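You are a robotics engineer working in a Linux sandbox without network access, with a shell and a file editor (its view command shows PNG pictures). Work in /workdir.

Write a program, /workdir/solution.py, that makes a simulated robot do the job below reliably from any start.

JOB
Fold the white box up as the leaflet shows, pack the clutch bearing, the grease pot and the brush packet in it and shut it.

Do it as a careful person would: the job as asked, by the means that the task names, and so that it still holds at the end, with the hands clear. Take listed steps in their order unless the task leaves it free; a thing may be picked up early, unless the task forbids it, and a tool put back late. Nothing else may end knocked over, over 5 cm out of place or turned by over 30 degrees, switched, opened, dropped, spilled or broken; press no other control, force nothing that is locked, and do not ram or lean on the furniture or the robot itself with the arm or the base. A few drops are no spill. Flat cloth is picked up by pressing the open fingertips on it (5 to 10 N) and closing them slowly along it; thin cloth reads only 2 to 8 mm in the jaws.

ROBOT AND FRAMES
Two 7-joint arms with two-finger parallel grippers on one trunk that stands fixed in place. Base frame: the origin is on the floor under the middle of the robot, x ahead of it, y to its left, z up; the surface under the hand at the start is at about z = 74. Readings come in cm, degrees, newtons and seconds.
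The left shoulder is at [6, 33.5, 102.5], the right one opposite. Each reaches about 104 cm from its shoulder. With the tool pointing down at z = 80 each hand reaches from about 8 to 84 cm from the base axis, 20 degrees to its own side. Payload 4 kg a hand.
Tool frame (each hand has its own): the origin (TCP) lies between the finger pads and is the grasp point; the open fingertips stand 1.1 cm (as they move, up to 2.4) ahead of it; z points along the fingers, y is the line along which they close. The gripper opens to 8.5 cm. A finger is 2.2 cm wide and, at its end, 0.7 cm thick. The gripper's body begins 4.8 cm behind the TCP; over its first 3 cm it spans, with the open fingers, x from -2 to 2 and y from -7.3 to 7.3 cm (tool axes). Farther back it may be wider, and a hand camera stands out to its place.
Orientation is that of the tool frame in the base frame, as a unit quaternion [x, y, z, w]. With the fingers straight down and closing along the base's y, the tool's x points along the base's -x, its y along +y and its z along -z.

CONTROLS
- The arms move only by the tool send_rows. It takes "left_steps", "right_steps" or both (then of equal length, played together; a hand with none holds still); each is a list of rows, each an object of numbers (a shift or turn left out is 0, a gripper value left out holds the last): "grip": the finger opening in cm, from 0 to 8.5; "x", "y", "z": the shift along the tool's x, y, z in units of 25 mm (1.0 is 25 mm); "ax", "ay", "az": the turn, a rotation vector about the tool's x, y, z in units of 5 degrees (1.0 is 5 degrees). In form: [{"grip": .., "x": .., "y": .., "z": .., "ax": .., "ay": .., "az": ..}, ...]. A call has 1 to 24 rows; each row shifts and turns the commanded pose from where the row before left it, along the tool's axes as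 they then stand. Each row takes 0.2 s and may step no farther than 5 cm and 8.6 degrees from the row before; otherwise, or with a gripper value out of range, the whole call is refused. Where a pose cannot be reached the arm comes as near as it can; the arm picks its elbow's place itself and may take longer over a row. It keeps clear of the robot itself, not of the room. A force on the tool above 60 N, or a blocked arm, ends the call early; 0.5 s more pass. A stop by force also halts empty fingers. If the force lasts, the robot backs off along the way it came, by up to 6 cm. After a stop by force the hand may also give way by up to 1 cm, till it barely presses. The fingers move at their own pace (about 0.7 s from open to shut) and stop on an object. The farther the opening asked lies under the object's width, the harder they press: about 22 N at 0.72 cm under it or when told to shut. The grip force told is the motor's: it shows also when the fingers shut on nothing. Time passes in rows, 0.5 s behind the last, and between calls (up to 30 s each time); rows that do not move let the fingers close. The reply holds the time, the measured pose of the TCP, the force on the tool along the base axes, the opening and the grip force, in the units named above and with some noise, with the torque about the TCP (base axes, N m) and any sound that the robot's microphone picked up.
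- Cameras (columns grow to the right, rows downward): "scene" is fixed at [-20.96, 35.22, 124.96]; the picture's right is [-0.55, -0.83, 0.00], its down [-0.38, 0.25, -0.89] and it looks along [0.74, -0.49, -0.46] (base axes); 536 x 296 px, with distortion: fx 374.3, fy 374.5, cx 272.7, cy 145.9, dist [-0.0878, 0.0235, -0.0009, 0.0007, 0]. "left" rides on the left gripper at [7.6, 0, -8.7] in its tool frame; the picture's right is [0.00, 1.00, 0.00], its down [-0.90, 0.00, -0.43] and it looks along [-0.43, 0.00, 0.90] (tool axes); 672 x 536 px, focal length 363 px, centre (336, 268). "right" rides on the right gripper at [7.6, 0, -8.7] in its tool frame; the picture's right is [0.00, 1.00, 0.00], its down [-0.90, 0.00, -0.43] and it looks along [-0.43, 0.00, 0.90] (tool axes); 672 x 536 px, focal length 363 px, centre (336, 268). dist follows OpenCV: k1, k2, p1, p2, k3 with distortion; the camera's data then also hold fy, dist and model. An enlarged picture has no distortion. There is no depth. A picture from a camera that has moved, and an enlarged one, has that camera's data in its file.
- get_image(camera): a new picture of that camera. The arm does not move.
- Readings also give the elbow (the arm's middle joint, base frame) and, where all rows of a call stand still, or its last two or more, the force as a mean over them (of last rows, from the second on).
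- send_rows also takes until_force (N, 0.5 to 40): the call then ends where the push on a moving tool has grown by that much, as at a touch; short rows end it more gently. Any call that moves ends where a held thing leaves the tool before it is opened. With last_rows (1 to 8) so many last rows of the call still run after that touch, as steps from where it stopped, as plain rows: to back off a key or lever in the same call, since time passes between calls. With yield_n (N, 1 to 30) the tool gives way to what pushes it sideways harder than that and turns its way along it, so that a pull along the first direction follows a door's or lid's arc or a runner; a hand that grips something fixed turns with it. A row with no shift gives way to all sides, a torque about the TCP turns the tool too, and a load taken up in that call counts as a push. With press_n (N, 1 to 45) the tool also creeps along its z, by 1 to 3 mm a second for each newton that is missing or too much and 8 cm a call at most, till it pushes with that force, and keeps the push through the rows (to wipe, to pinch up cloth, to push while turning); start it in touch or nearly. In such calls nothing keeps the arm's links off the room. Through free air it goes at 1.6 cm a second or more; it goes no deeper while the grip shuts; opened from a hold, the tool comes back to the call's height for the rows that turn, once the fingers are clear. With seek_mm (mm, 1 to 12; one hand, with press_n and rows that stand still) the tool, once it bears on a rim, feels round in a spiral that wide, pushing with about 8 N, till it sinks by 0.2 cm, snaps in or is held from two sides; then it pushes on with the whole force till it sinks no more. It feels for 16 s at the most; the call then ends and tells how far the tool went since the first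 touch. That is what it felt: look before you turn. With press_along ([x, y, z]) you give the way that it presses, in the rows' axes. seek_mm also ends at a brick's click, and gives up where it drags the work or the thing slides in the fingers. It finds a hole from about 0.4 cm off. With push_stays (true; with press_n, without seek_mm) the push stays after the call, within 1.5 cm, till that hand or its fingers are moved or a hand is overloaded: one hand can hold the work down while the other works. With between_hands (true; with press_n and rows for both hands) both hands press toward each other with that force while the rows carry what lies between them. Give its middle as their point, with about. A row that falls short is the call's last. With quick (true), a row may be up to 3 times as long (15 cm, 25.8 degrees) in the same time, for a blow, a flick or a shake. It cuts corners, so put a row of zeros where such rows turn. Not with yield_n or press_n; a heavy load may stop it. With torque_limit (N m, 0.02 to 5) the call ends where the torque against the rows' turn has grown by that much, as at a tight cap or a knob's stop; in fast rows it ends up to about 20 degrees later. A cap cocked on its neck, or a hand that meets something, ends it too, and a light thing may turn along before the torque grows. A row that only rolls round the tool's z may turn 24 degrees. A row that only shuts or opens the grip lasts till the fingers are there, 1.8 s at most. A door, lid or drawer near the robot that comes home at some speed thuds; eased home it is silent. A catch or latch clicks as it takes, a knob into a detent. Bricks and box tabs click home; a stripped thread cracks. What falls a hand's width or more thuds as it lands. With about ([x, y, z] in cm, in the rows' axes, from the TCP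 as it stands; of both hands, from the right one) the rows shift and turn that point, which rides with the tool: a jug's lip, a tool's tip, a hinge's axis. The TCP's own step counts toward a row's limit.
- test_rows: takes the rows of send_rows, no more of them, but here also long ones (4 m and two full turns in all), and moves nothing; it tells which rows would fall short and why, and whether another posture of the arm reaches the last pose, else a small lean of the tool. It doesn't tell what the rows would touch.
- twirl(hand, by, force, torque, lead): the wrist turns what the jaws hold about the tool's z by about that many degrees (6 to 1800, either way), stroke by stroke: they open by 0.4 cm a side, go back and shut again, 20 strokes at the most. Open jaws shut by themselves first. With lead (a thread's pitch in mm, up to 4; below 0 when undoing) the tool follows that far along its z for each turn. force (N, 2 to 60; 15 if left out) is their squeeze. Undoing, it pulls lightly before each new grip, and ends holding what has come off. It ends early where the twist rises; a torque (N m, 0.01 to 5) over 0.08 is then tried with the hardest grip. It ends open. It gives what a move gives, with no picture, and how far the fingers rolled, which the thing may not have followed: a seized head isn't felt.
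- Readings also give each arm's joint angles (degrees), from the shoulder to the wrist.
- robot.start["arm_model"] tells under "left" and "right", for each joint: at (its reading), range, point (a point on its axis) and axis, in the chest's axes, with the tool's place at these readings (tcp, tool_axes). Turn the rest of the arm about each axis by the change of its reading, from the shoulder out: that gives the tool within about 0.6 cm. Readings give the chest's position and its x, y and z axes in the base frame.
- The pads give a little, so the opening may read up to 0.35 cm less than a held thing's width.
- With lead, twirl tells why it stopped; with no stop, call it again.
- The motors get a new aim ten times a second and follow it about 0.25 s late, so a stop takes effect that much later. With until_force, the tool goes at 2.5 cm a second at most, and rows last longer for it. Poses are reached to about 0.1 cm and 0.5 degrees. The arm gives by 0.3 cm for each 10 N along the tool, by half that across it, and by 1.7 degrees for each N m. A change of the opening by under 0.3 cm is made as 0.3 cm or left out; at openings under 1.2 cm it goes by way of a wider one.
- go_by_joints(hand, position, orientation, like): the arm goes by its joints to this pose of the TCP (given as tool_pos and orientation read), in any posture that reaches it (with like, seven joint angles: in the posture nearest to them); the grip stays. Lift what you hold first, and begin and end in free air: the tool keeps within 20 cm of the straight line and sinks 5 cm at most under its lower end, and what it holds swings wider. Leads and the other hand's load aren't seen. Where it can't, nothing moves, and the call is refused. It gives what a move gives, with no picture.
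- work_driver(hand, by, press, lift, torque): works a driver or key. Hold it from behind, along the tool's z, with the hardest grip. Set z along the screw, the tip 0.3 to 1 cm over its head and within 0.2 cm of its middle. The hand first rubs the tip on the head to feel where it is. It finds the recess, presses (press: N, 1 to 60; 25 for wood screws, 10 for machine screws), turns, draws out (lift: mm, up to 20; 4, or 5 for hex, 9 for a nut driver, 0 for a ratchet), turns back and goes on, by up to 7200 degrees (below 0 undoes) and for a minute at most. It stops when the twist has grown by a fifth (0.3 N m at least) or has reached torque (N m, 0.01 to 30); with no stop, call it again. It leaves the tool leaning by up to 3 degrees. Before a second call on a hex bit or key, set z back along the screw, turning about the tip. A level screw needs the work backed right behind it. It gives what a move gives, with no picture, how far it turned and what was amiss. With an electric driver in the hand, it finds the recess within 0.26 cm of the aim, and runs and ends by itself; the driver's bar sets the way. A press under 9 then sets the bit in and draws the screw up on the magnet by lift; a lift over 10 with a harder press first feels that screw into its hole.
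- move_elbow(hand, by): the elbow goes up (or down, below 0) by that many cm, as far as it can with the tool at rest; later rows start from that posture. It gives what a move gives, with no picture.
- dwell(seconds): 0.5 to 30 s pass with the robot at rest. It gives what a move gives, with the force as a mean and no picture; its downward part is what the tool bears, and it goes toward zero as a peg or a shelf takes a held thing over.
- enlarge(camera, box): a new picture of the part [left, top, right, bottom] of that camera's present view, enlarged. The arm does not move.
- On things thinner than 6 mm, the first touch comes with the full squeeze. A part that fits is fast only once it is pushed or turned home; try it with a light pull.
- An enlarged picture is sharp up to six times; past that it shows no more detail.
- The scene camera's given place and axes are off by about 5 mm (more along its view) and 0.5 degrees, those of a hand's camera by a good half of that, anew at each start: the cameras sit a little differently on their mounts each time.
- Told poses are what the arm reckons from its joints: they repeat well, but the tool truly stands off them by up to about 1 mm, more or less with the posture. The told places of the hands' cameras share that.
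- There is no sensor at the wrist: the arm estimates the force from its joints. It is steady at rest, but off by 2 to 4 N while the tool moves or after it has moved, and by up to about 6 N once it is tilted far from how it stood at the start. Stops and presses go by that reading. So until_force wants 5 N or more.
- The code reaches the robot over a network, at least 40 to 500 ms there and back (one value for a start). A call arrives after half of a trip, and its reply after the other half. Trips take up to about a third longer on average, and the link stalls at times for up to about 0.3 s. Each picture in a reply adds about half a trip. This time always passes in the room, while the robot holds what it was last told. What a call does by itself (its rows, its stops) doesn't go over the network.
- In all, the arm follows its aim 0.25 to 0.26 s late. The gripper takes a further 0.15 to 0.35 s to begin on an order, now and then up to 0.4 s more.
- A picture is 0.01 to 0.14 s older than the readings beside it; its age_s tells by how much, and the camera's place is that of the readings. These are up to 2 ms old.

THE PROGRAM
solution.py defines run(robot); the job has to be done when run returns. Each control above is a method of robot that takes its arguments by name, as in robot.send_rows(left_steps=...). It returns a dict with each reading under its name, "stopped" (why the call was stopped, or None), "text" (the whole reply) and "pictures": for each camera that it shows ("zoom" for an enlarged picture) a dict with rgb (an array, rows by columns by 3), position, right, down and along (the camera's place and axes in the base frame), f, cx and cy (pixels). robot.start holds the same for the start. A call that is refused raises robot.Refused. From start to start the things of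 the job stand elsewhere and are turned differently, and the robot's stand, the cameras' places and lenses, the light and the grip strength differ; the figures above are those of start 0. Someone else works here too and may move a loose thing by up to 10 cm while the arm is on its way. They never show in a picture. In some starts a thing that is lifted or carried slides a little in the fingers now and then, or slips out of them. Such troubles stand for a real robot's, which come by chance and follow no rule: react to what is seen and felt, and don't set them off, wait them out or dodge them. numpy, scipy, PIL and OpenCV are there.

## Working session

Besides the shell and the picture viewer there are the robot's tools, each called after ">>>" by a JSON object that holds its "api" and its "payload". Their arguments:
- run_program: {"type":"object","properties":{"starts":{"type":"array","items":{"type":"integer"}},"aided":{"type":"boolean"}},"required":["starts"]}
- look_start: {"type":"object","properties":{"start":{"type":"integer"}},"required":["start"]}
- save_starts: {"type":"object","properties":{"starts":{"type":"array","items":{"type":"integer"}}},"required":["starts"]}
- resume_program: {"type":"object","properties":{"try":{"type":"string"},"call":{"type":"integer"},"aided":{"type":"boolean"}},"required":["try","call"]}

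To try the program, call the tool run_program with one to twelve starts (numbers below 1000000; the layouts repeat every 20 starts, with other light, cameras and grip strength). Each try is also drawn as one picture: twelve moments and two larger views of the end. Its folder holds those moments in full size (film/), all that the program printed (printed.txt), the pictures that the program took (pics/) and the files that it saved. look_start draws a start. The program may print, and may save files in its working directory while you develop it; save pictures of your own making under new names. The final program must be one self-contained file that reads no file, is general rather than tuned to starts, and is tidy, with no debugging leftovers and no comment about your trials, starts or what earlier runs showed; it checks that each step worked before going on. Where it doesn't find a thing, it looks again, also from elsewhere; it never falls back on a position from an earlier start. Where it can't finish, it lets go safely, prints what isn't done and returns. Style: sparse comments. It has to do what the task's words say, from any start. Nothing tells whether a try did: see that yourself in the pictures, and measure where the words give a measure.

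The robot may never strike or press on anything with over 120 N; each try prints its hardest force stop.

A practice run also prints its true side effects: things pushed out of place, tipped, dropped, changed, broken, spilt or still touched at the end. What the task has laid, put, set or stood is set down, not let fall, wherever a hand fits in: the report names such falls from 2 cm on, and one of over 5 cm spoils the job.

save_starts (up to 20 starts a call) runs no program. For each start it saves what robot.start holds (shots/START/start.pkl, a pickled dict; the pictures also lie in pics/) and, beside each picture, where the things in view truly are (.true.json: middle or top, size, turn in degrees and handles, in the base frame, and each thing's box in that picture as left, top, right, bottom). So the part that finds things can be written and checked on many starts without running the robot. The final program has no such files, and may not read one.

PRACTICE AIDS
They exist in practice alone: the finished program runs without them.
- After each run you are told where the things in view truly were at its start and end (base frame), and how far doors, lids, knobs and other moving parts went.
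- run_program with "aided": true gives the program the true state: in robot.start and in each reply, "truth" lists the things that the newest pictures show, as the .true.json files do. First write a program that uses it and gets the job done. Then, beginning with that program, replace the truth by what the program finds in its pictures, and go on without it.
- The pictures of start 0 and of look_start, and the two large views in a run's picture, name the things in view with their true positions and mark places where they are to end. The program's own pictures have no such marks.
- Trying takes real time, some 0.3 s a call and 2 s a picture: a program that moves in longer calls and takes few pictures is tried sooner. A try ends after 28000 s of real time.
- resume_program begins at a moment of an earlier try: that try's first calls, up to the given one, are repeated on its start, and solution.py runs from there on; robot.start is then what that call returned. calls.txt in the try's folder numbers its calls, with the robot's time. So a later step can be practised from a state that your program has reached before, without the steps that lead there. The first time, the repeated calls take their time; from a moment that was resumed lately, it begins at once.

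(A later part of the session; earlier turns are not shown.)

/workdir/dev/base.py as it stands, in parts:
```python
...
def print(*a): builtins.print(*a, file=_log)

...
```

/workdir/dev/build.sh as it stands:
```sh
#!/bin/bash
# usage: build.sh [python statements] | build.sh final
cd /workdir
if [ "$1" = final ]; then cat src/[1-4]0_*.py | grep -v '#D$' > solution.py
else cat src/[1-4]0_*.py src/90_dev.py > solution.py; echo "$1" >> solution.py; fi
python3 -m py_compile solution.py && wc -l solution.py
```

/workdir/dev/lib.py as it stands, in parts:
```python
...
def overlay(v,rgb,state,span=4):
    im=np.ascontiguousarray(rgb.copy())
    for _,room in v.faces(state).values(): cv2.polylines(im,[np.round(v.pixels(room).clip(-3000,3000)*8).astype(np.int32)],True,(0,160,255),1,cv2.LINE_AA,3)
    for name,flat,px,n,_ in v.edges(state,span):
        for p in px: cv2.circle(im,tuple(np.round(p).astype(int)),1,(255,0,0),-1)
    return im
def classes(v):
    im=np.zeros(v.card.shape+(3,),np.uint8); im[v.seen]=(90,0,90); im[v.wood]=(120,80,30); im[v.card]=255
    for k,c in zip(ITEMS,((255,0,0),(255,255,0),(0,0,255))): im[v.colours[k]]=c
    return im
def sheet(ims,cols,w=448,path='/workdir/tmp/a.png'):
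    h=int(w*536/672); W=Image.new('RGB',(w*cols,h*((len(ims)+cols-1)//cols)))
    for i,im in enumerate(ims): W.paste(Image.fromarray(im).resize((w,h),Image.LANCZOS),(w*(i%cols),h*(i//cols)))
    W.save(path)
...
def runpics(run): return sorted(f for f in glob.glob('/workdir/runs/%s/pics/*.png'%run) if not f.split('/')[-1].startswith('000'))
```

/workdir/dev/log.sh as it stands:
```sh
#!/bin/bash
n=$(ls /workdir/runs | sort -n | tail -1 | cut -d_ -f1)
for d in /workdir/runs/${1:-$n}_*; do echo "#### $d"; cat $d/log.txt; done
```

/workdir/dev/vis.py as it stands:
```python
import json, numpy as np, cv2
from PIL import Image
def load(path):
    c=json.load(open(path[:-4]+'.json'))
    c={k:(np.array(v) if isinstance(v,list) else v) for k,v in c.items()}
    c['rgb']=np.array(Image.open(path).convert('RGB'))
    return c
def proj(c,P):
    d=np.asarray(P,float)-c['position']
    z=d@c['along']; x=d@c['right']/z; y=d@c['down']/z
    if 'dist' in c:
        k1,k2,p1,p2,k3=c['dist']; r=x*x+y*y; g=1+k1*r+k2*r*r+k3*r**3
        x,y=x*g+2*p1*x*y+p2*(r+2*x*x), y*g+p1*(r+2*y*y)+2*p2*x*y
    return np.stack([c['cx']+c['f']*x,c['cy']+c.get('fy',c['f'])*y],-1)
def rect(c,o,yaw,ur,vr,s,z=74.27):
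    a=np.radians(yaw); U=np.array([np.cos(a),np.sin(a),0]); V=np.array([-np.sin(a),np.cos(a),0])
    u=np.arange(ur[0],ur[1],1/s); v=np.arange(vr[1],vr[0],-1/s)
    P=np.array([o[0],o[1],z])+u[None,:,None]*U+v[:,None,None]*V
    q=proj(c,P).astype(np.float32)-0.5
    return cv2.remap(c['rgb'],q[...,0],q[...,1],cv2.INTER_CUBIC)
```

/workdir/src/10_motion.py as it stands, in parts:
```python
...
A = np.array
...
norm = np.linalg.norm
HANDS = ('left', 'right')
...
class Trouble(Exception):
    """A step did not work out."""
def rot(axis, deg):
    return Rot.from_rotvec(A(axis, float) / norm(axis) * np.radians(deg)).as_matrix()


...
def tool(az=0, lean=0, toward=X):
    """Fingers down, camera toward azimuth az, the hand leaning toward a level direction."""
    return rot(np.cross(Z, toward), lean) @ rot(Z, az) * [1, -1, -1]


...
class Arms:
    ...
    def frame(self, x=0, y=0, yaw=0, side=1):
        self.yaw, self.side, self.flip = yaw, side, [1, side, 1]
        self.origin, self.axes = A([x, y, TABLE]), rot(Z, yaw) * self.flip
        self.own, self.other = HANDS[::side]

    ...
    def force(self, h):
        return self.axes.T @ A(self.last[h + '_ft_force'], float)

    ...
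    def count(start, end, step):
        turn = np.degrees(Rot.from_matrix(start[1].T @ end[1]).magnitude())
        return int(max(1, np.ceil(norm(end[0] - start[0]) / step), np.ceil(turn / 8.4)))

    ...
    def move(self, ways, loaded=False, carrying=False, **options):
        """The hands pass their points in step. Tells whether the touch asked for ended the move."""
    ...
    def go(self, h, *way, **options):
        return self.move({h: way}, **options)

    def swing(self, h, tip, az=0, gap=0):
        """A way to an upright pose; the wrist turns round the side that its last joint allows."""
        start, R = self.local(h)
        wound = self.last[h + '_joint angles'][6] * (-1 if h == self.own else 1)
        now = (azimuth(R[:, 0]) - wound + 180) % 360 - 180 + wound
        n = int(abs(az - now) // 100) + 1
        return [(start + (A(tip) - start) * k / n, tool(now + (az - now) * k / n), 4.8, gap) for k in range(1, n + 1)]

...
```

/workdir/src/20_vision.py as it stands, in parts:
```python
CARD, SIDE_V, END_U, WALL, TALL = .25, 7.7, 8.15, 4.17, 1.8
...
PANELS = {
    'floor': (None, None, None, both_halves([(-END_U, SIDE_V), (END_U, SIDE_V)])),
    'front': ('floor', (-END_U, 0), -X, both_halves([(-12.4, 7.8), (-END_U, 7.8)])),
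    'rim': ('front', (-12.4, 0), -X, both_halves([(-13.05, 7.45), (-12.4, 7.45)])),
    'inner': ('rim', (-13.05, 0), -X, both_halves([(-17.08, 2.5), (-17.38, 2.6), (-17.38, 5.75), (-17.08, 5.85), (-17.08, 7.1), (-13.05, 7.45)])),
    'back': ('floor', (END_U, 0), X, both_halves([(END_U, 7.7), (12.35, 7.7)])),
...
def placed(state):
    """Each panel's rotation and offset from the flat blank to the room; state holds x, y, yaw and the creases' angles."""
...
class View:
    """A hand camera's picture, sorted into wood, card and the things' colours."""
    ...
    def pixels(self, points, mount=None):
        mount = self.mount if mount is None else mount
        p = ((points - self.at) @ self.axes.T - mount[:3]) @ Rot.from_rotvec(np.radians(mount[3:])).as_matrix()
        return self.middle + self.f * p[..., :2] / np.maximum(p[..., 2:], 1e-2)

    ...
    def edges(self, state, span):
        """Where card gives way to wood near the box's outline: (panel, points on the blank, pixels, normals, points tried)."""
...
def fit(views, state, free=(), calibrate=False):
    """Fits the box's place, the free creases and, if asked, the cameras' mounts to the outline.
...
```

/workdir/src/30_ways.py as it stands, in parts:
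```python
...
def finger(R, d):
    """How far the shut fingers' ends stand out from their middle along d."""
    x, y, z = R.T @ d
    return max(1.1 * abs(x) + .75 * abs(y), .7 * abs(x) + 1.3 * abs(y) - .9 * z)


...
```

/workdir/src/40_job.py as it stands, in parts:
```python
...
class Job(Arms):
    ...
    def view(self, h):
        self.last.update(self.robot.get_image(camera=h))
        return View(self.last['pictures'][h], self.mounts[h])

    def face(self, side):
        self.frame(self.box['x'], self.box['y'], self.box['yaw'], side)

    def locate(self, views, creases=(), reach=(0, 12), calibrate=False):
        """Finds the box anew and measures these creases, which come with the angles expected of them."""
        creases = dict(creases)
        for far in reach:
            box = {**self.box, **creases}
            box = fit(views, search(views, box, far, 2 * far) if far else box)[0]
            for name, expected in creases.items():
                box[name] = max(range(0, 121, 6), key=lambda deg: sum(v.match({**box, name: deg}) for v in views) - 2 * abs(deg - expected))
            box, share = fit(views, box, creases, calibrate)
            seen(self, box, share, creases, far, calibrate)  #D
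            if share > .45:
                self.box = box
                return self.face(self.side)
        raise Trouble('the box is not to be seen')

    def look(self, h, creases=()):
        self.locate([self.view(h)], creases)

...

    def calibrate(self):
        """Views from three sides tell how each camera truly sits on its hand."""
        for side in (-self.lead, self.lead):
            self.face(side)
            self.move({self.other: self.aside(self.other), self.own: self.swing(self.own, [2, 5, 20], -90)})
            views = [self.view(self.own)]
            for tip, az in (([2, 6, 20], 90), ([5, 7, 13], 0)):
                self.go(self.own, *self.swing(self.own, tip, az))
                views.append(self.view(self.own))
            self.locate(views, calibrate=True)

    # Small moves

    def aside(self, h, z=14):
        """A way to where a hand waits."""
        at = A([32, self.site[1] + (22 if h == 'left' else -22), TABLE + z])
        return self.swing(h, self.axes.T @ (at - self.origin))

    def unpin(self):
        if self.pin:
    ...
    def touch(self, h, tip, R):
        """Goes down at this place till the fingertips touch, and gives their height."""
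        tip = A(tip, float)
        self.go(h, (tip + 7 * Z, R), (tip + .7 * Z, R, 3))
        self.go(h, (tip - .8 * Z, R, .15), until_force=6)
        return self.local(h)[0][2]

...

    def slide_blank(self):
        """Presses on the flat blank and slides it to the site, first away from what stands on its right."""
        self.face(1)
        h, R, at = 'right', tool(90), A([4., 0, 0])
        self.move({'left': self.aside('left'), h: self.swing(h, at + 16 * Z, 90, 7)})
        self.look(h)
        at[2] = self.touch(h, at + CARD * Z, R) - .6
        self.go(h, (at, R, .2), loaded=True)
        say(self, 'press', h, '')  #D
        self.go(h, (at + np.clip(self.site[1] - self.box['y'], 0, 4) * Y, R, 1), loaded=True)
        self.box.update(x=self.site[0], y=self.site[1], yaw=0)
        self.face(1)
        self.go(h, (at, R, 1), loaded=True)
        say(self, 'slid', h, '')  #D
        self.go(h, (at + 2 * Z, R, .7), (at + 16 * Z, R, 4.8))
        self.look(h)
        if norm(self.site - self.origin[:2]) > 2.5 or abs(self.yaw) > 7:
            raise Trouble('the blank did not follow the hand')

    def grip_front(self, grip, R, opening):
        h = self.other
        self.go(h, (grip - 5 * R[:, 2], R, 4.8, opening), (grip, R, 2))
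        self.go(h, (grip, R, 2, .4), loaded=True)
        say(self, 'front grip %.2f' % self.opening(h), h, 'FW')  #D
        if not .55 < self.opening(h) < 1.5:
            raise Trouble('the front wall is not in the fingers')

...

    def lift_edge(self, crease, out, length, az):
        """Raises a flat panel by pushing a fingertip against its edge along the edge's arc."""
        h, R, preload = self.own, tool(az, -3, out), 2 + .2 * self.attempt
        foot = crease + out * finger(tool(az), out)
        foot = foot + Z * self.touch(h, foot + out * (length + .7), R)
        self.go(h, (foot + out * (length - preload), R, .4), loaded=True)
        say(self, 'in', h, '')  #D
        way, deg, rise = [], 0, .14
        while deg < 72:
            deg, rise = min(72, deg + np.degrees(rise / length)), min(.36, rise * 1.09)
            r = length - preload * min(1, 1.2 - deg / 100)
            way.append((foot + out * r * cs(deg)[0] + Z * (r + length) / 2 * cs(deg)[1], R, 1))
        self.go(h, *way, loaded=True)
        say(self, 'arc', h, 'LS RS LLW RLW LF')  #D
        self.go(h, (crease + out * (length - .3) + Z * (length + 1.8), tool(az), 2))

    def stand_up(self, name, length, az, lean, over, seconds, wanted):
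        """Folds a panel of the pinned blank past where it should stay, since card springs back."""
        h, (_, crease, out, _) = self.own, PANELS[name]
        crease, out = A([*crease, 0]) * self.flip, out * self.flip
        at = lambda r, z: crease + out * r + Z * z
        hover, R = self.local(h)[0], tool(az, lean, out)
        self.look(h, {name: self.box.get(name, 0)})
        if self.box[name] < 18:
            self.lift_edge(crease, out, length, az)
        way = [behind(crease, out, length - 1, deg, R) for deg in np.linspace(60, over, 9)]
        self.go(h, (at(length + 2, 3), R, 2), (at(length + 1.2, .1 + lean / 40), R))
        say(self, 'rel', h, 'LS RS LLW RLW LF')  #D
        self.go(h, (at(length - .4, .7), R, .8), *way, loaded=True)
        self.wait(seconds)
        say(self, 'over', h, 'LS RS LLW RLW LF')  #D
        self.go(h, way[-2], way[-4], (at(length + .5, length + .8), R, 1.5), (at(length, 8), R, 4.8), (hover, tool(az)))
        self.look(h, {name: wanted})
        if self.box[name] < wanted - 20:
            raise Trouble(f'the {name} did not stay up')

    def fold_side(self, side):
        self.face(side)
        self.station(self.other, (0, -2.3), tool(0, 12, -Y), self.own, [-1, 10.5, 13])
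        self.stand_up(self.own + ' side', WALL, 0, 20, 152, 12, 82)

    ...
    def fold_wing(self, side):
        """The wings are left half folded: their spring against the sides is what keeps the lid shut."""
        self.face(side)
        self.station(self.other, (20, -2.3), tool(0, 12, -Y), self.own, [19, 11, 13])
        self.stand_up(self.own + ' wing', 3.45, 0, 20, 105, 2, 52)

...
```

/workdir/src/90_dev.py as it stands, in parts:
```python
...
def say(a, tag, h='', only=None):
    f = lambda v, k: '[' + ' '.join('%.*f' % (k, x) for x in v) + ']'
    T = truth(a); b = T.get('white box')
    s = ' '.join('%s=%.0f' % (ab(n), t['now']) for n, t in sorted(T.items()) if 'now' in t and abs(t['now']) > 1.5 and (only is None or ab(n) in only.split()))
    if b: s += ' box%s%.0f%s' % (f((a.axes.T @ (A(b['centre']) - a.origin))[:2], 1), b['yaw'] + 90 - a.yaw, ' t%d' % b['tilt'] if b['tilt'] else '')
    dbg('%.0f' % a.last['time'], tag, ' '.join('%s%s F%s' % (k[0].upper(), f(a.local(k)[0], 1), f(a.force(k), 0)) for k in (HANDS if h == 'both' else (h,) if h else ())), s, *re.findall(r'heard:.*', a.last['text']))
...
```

```bash
cd /workdir; ls runs/039_start16/pics | grep png | tr '\n' ' '; cat runs/039_start16/pics/$(ls runs/039_start16/pics | grep json | tail -1) | tr -d ' \n'; cat >> dev/lib.py <<'EOF'
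TN = {'front': 'front wall', 'rim': 'wall top', 'inner': 'inner wall', 'back': 'back wall', 'flap': 'lid flap', 'left wing': 'left lid wing', 'right wing': 'right lid wing'}
def truestate(T, base=None):
    s=dict(base or {}); b=T['white box']; s.update(x=b['centre'][0],y=b['centre'][1],yaw=b['yaw']+90)
    for n in PANELS:
        if TN.get(n,n) in T and 'now' in T[TN.get(n,n)]: s[n]=T[TN.get(n,n)]['now']
    return s
def sees(run):
    """(n, pickle, picture path) for each look of a run"""
    calls=[l.split() for l in open('/workdir/runs/%s/calls.txt'%run)]
    shots=[int(c[0]) for c in calls if 'get_image' in c]
    pics=runpics(run); byn=dict(zip(shots[::-1],pics[::-1]))
    return [(int(f[-7:-4]),pickle.load(open(f,'rb')),byn) for f in sorted(glob.glob('/workdir/runs/%s/see*.pkl'%run))]
EOF
cat > dev/ov.py <<'EOF'
from lib import *
run=sys.argv[1]; want=[int(x) for x in sys.argv[2].split(',')]; S=sees(run); byn=S[0][2]; ims=[];cl=[]
for n in want:
    d=next(d for k,d,_ in S if k>=n); f=byn[n]; p=load(f); v=View(p,d['mounts']['left' if 'left' in f else 'right'])
    ims.append(overlay(v,p['rgb'],d['box'])); cl.append(classes(v))
if len(sys.argv)>3: ims+=cl
sheet(ims,min(3,len(want)) if len(want)!=4 else 2,500 if len(want)>2 and len(want)!=4 else 672)
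EOF
cd dev; python3 ov.py 039_start16 72,74,76,91,97,107
```

```text
052_right.png 063_right.png 073_right.png 083_right.png 086_right.png 088_right.png 091_right.png 093_left.png 096_left.png 098_left.png 104_right.png 116_right.png 123_left.png 135_left.png 147_left.png {"position":[50.66,10.64,98.09],"right":[0.0239,-0.9997,0.0004],"down":[-0.9005,-0.0214,0.4344],"along":[-0.4343,-0.0107,-0.9007],"f":363.1,"cx":336.0,"cy":268.0,"age_s":0.053}
```

View /workdir/tmp/a.png

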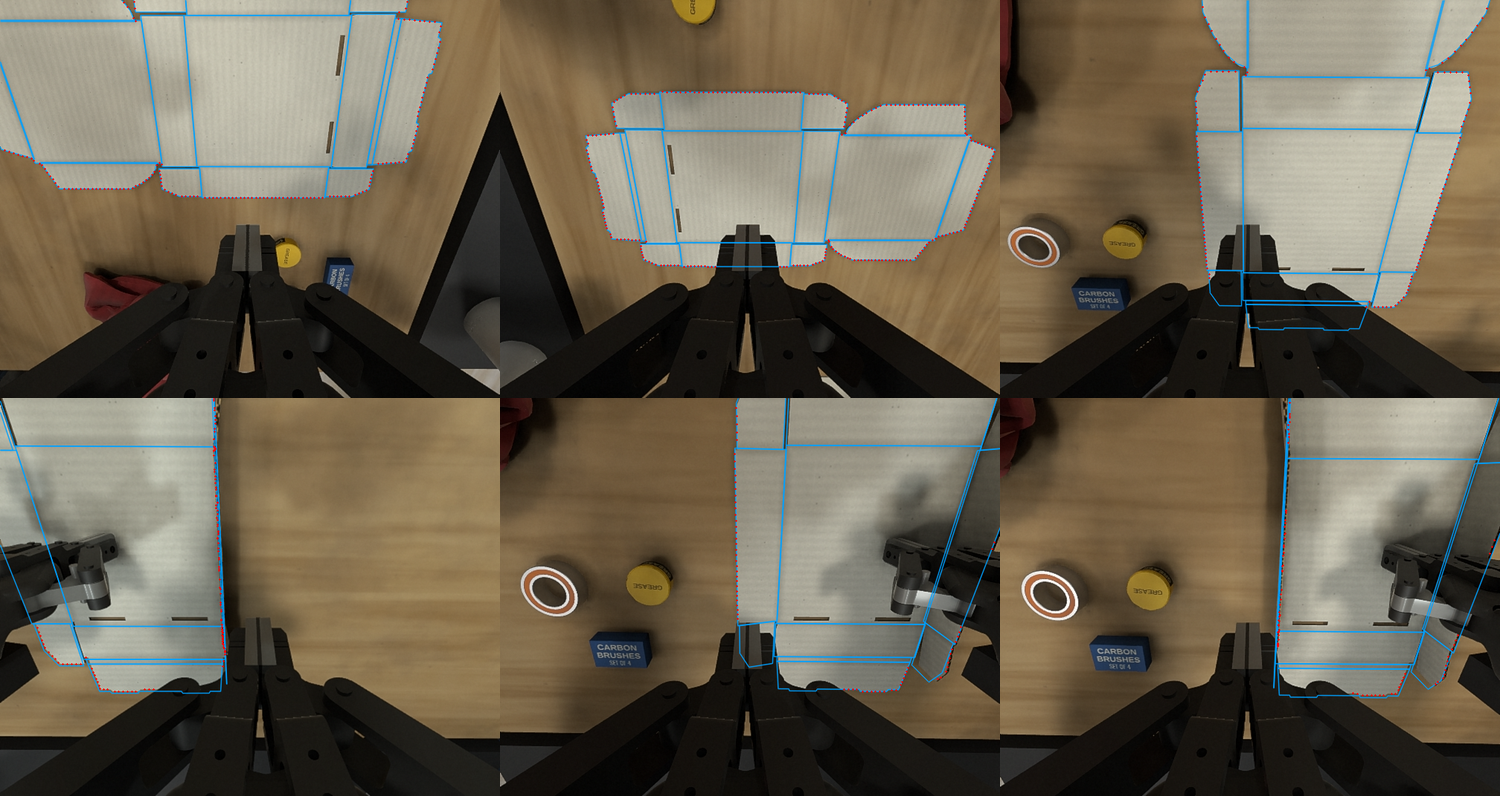

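```bash
cd /workdir/dev; cat >> lib.py <<'EOF'
def finetruth(T):
    s=truestate(T); names={TN.get(n,n):n for n in PANELS}
    flat={'lid':(20,0),'lid flap':(29.3,0),'back wall':(10.25,0),'front wall':(-10.27,0),'wall top':(-12.72,0),'inner wall':(-15.2,0),'white box':(0,0),'left lid wing':(20,8.93),'right lid wing':(20,-8.93),'left side':(0,9.78),'right side':(0,-9.78)}
    P=[(flat[n],T[n]['centre'][:2]) for n in flat if n in T and abs(T[n].get('now',0))<1 and abs(T.get('front wall' if flat[n][0]<0 else 'back wall',{}).get('now',0))<1]
    if len(P)>3:
        a,b=A([p for p,_ in P]),A([q for _,q in P]); a0,b0=a-a.mean(0),b-b.mean(0)
        yaw=np.degrees(np.arctan2((a0[:,0]*b0[:,1]-a0[:,1]*b0[:,0]).sum(),(a0*b0).sum())); o=b.mean(0)-rot(Z,yaw)[:2,:2]@a.mean(0)
        s.update(x=o[0],y=o[1],yaw=yaw)
    return s
def mountfit(views,states):
    m=views[0].mount
    for span in (14,7,4,3):
        E=[(v,placed(s),e) for v,s in zip(views,states) for e in v.edges(s,span)]
        f=lambda p: np.concatenate([((v.pixels(e[1]@at[e[0]][0].T+at[e[0]][1],p[:6])-e[2])*e[3]).sum(1)+p[6] for v,at,e in E]+[p*.1])
        p=least_squares(f,[*m,0],loss='soft_l1',f_scale=1).x; m[:]=p[:6]
    return p,np.median(abs(f(p)))
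EOF
cat > t3.py <<'EOF'
from lib import *
for h in HANDS:
    VV=[];SS=[]
    S=sees('038_start16'); P=runpics('038_start16')[:4]
    L=[(f,S[0][1]) for f in P]
    S=sees('039_start16'); byn=S[0][2]
    L+=[(f,next(d for k,d,_ in S if k>=n)) for n,f in sorted(byn.items()) if n<=76]
    M=np.zeros(6)
    for f,d in L:
        if h not in f.split('/')[-1]: continue
        s=finetruth(d['truth']); p=load(f); v=View(p,np.zeros(6)); r=mountfit([v],[s]); print(f[-14:],p['age_s'],A([s['x'],s['y'],s['yaw']]),r[0],'%.2f'%r[1])
        VV.append(View(p,M)); SS.append(s)
    print('all',mountfit(VV,SS))
    for v,s in zip(VV,SS):
        e,sh=fit([v],s); print('  ',A([e[k]-s[k] for k in ('x','y','yaw')]),'%.2f'%sh)
EOF
python3 t3.py
```

```text
s/001_left.png 0.051 [ 37.06 -25.88  12.16] [ 0.41 -0.01 -0.66  0.59 -0.34  0.11 -0.04] 0.08
s/008_left.png 0.043 [ 37.06 -25.88  12.16] [ 0.12  0.03 -0.7   0.39 -0.33  0.09 -0.2 ] 0.11
s/093_left.png 0.035 [44.28 -0.03  0.51] [ 0.17  0.02 -0.69  0.38 -0.19  0.41 -0.25] 0.08
s/096_left.png 0.026 [44.28 -0.03  0.51] [ 0.17 -0.06 -0.71  0.48 -0.43  0.28 -0.18] 0.12
s/098_left.png 0.048 [44.28 -0.03  0.51] [ 0.31  0.04 -0.75  0.43 -0.61  0.16 -0.09] 0.14
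all (array([ 0.21, -0.  , -0.54,  0.56, -0.36,  0.31, -0.84]), np.float64(0.4678732554010845))
   [-0.03 -0.02 -0.2 ] 0.98
   [ 0.04  0.03 -0.28] 0.89
   [ 0.1  -0.04  0.1 ] 0.94
   [ 0.1  -0.03 -0.03] 0.96
   [ 0.03  0.01 -0.04] 0.91
/002_right.png 0.05 [ 37.06 -25.88  12.16] [-0.49  0.35 -0.11 -0.18  0.03  0.09 -0.08] 0.10
/009_right.png 0.052 [ 37.06 -25.88  12.16] [-0.33  0.2  -0.15 -0.1  -0.25 -0.02 -0.02] 0.09
/052_right.png 0.045 [ 36.99 -25.91  12.42] [-0.47  0.26 -0.15 -0.11  0.09 -0.24 -0.25] 0.17
/063_right.png 0.043 [42.76 -2.74  1.5 ] [-0.43  0.27 -0.15 -0.09  0.01 -0.03 -0.18] 0.13
/073_right.png 0.027 [42.73 -2.74  1.31] [-0.4   0.27 -0.15 -0.09 -0.06  0.13 -0.21] 0.15
/083_right.png 0.048 [44.3  -0.03  0.67] [-0.43  0.28 -0.14 -0.1  -0.04  0.05 -0.21] 0.16
/086_right.png 0.048 [44.28 -0.02  0.86] [-0.42  0.29 -0.11 -0.05 -0.04 -0.11 -0.2 ] 0.10
/088_right.png 0.049 [44.28 -0.02  0.86] [-0.54  0.27 -0.13 -0.23 -0.01 -0.12 -0.13] 0.09
/091_right.png 0.028 [44.28 -0.02  0.86] [-0.46  0.26 -0.17 -0.06 -0.1  -0.16 -0.11] 0.12
all (array([-0.45,  0.19, -0.21, -0.3 , -0.03, -0.02,  0.14]), np.float64(0.43056137686725376))
   [-0.11 -0.04  0.11] 1.00
   [-0.17 -0.06  0.04] 0.85
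   [-0.02 -0.01 -0.25] 0.92
   [-0.06 -0.02 -0.03] 0.96
   [-0.06 -0.02  0.15] 0.93
   [-0.04 -0.    0.06] 0.94
   [-0.   -0.01 -0.07] 0.97
   [-0.08 -0.05 -0.1 ] 0.96
   [-0.02 -0.03 -0.13] 0.99
```

```bash
cd /workdir; python3 - <<'EOF'
p='src/40_job.py'; s=open(p).read()
def sub(a,b):
    global s
    assert s.count(a)>=1,a
    s=s.replace(a,b)
def block(start,end,new):
    global s
    a=s.index(start); b=s.index(end,a); s=s[:a]+new+s[b:]
block("    def calibrate(","    # Small moves",'''    def calibrate(self):
        """Views from two sides and places tell how each camera truly sits on its hand."""
        self.face(1)
        views = []
        for u, az in ((-4, 90), (14, 0)):
            self.move({h: self.swing(h, [u, 12 * s, 18], az * s) for h, s in zip(HANDS, (1, -1))})
            views += [self.view(h) for h in HANDS]
        self.locate(views, calibrate=True)

''')
block("    def slide_blank(","    def grip_front(",'''    def slide_blank(self):
        """Presses on the flat blank and slides it to the site, first away from what stands on its right."""
        self.face(1)
        h, R, above = 'right', tool(90), [4, 0, 16]
        self.move({'left': self.aside('left'), h: self.swing(h, above, 90, 7)})
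        for _ in range(4):
            self.look(h)
            lack = self.site - self.origin[:2]
            if norm(lack) < 1.8 and abs(self.yaw) < 4:
                return
            at = A([4, 0, self.touch(h, [4, 0, CARD], R) - .6])
            self.go(h, (at, R, .2), (at + np.clip(lack[1], 0, 4) * Y, R, 1), loaded=True)
            self.box.update(x=self.site[0], y=self.site[1], yaw=0)
            # The pads creep on the card, so the hand goes a little farther.
            self.frame(*self.site + .1 * lack)
            self.go(h, (at, R, 1), loaded=True)
            say(self, 'slid', h, '')  #D
            self.go(h, (at + 2 * Z, R, .7), (above, R, 4.8))
        raise Trouble('the blank does not follow the hand')

''')
sub("if share > .45","if share > .3")
sub("self.own, [-1, 10.5, 13])","self.own, [5, 6, 14])")
sub("self.own, [19, 11, 13])","self.own, [21, 6, 14])")
block("    def lift_edge(","        way, deg, rise",'''    def lift_edge(self, crease, out, length, az):
        """Raises a flat panel by pushing a fingertip against its edge along the edge's arc."""
        h, R = self.own, tool(az, -3, out)
        foot = crease + out * finger(tool(az), out)
        foot = foot + Z * self.touch(h, foot + out * (length + .7), R)
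        idle = self.force(h) @ out
        self.go(h, (foot + out * (length - 1.7), R, .4), loaded=True)
        say(self, 'in %.0f' % idle, h, '')  #D
        preload = np.clip(1.7 * (23 + self.attempt) / max(1, self.force(h) @ out - idle), 1.9, 3)
        self.go(h, (foot + out * (length - preload), R, .4), loaded=True)
        say(self, 'in %.2f' % preload, h, '')  #D
''')
sub('''        self.look(h, {name: self.box.get(name, 0)})
        if self.box[name] < 18:
''','''        self.look(h, {name: self.box.get(name, 0)} if self.attempt else ())
        if self.box.get(name, 0) < 35:
''')
sub('''        self.look(h, {name: wanted})
''','''        self.look(h, {name: wanted, **dict.fromkeys(ears, 0)})
''')
sub("def stand_up(self, name, length, az, lean, over, seconds, wanted):","def stand_up(self, name, length, az, lean, over, seconds, wanted, ears=()):")
sub("152, 12, 82)","152, 12, 84, [f'{self.own} {end} ear' for end in ('front', 'back')])")
open(p,'w').write(s)
EOF
dev/build.sh "RETRIES, STOP, RESUME = 1, 9, '/workdir/runs/038_start16/step02.pkl'"
```

```text
1030 solution.py
```

>>> {"api": "resume_program", "payload": {"try": "038_start16", "call": 38, "aided": true}}

```text
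start 16: the program ran to its end; ended at 238 s after 73 calls; force stops 1, the hardest at 76 N; side effects: none; picture: runs/040_start16/film.png
truly, at the start (base frame, cm): white box middle [37.0, -25.9, 74.1], turned -78.0 degrees; clutch bearing middle [32.8, 1.6, 74.9], turned -63.0 degrees; white box inside top [37.1, -25.9, 74.3], turned -78.0 degrees; grease pot middle [40.6, 2.7, 74.9], turned 86.0 degrees; brush packet middle [49.7, 2.4, 74.9], turned 14.0 degrees; white box right back ear middle [49.0, -33.3, 74.1], turned to 0.0 degrees (shut 90.0, open 0.0); white box right lid wing middle [58.7, -30.2, 74.1], turned to 0.0 degrees (shut 90.0, open 0.0); white box right side middle [39.0, -35.5, 74.1], turned to 0.0 degrees (shut 90.0, open 0.0); white box back wall middle [47.0, -23.7, 74.1], turned to -0.0 degrees (shut 90.0, open 0.0); box leaflet middle [60.0, -58.5, 87.3], turned -91.0 degrees; white box lid middle [56.5, -21.7, 74.1], turned to 0.0 degrees (shut 90.0, open 0.0); white box lid flap middle [65.6, -19.7, 74.1], turned to 0.0 degrees (shut 90.0, open 0.0); white box left back ear middle [44.9, -14.2, 74.1], turned to 0.0 degrees (shut 90.0, open 0.0); white box right front ear middle [28.8, -37.6, 74.1], turned to -0.0 degrees (shut 90.0, open 0.0); white box left lid wing middle [55.0, -13.0, 74.1], turned to 0.0 degrees (shut 90.0, open 0.0); white box left side middle [34.9, -16.4, 74.1], turned to 0.0 degrees (shut 90.0, open 0.0)
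truly, at the end (base frame, cm): white box middle [44.5, -1.3, 74.2], turned -85.0 degrees; clutch bearing middle [40.0, 29.2, 74.9], turned -63.0 degrees; white box inside top [44.7, -1.3, 74.3], turned -85.0 degrees; grease pot middle [40.8, 19.9, 74.9], turned 86.0 degrees; brush packet middle [33.0, 24.1, 74.9], turned -91.0 degrees; white box left back ear middle [52.3, 5.1, 76.6], turned to 77.6 degrees (shut 90.0, open 0.0); white box left side middle [43.8, 6.7, 76.2], turned to 80.1 degrees (shut 90.0, open 0.0); white box right side middle [45.2, -9.1, 76.3], turned to 84.4 degrees (shut 90.0, open 0.0); white box back wall middle [54.7, -0.4, 74.2], turned to 0.1 degrees (shut 90.0, open 0.0); white box left front ear middle [36.0, 3.4, 76.7], turned to 83.9 degrees (shut 90.0, open 0.0); white box right back ear middle [55.3, -8.5, 76.2], turned to -5.5 degrees (shut 90.0, open 0.0); white box right front ear middle [34.8, -10.2, 76.2], turned to -5.5 degrees (shut 90.0, open 0.0); white box front wall middle [34.3, -2.1, 74.2], turned to 0.1 degrees (shut 90.0, open 0.0); white box wall top middle [31.8, -2.3, 74.2], turned to -0.6 degrees (shut 90.0, open 0.0); white box lid middle [64.5, 0.4, 74.2], turned to -0.1 degrees (shut 90.0, open 0.0); white box inner wall middle [29.4, -2.5, 74.2], turned to 1.4 degrees (shut 90.0, open 0.0)
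truly, parts that move: white box right back ear turns from 90 (shut) to 0 (open) degrees: 0 at the start, -17.3 to 0.1 on the way, -5.5 at the end; white box right lid wing turns from 90 (shut) to 0 (open) degrees: 0 at the start, 0 to 0 on the way, 0 at the end; white box right side turns from 90 (shut) to 0 (open) degrees: 0 at the start, 0 to 142.1 on the way, 84.4 at the end; white box back wall turns from 90 (shut) to 0 (open) degrees: -0 at the start, -0 to 1.2 on the way, 0.1 at the end; white box lid turns from 90 (shut) to 0 (open) degrees: 0 at the start, -0.2 to 0 on the way, -0.1 at the end; white box lid flap turns from 90 (shut) to 0 (open) degrees: 0 at the start, 0 to 0 on the way, 0 at the end; white box left back ear turns from 90 (shut) to 0 (open) degrees: 0 at the start, -22.8 to 140.5 on the way, 77.6 at the end; white box right front ear turns from 90 (shut) to 0 (open) degrees: -0 at the start, -17.3 to -0 on the way, -5.5 at the end
Trying to turn the ears in: stopped in row 6 (right hand): the force on the tool passed its limit at 76 N (the readings are from after the stop).
Trying to turn the ears in: stopped in row 3 (right hand): the arm was blocked (hand on the other arm).
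```

```bash
cd /workdir; sh dev/log.sh
```

```text
#### /workdir/runs/040_start16
== 2 slide the blank clear, call 38, t 75
79   see#40  [-0.03 -0.02 -0.21] sh 0.90  
92 slid R[4.1 -0.0 0.1] F[-1 -4 7]  box[-2.2 -3.5]2
  ! stopped stopped in row 3 (right hand): the held thing left the tool; the commanded pose is now the measured one
95   see#48  [-0.04  0.05 -0.47] sh 0.95  
== 3 measure the blank, call 48, t 95
104   see#54  [ 0.07  0.17 -1.93] sh 0.87  [ 0.69 -0.28 -0.8   0.58 -0.96  1.75] [ 0.1   0.57  0.02 -0.08 -0.92  1.67]
== 4 stand a side up, call 54, t 104
111   see#59  [-0.15 -0.13 -1.97] sh 0.98  
117 in -1 R[-0.0 12.2 0.0] F[-0 13 2]  box[0.1 -0.1]2
119 in 2.79 R[-0.0 12.1 0.0] F[-1 25 7]  box[0.1 -0.2]2
123 arc R[-0.0 10.4 3.3] F[-2 9 2] RS=52 box[0.1 -0.2]2
126 rel R[0.0 13.0 0.6] F[-1 0 -1] RS=22 box[0.1 -0.2]2
142 over R[0.1 5.2 2.1] F[-3 4 7] RS=142 box[0.2 -0.2]2
145   see#70  [-0.11 -0.16 -2.14] sh 0.82 RS 84/84 RFE -0/-6 RBE -6/-6 
== 5 stand a side up, call 70, t 145
152   see#76  [ 0.24 -0.16 -2.07] sh 0.93  
159 in -0 L[0.1 12.5 -0.0] F[0 15 3]  box[-0.2 0.3]2
160 in 2.51 L[0.1 12.4 -0.0] F[1 25 5]  box[-0.2 0.2]2
164 arc L[0.2 10.5 3.5] F[-0 9 4] LS=57 RS=84 box[-0.2 0.2]2
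167 rel L[0.1 13.1 0.6] F[1 -1 0] LS=25 RS=84 box[-0.2 0.2]2
183 over L[0.2 5.4 2.1] F[0 5 6] LS=144 RS=84 box[-0.1 0.2]2
187   see#87  [ 0.23 -0.15 -2.17] sh 0.85 LS 86/86 LFE -0/-10 LBE 6/-10 
== 6 turn the ears in, call 87, t 187
189   see#89  [ 0.25 -0.16 -2.14] sh 0.88  
  ! stopped stopped in row 6 (right hand): the force on the tool passed its limit at 76 N (the readings are from after the
198 TROUBLE stopped in row 6 (right hand): the force on the tool passed its limit at 76 N (the readings are from after the stop) L[-9.1 4.9 4.8] F[0 -2 1] R[0.9 -3.2 0.3] F[-1 -1 2] LBE=-10 LFE=5 LS=85 RBE=-6 RFE=-6 RS=84 box[0.5 -0.4]5
215   see#103  [ 0.25 -0.2  -2.41] sh 0.78  
225 ear  LBE=-10 LFE=84 LS=79 RBE=-6 RFE=-6 RS=84 box[-0.2 0.2]2
234 ear  LBE=78 LFE=84 LS=80 RBE=-6 RFE=-6 RS=84 box[-0.2 0.2]2
  ! stopped stopped in row 3 (right hand): the arm was blocked (hand on the other arm); the commanded pose is now the meas
238 TROUBLE stopped in row 3 (right hand): the arm was blocked (hand on the other arm) L[2.4 -2.3 10.7] F[1 1 0] R[0.3 6.0 13.5] F[-1 1 -0] LBE=78 LFE=84 LS=80 RBE=-6 RFE=-6 RS=84 box[-0.2 -0.2]2
```

```bash
cd /workdir; sed -n 86,96p runs/040_start16/calls.txt; ls runs/040_start16/film; cd dev; python3 ov.py 040_start16 87,89,103
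```

```text
86 186.7 s send_rows
87 186.8 s get_image
88 188.9 s send_rows
89 189.0 s get_image
90 193.8 s send_rows
91 196.5 s dwell
92 198.3 s send_rows
93 200.7 s send_rows
94 201.9 s send_rows
95 203.9 s send_rows
96 205.2 s send_rows
00_74s.png
01_81s.png
02_101s.png
03_107s.png
04_123s.png
05_142s.png
06_159s.png
07_167s.png
08_194s.png
09_205s.png
10_232s.png
11_238s.png
```

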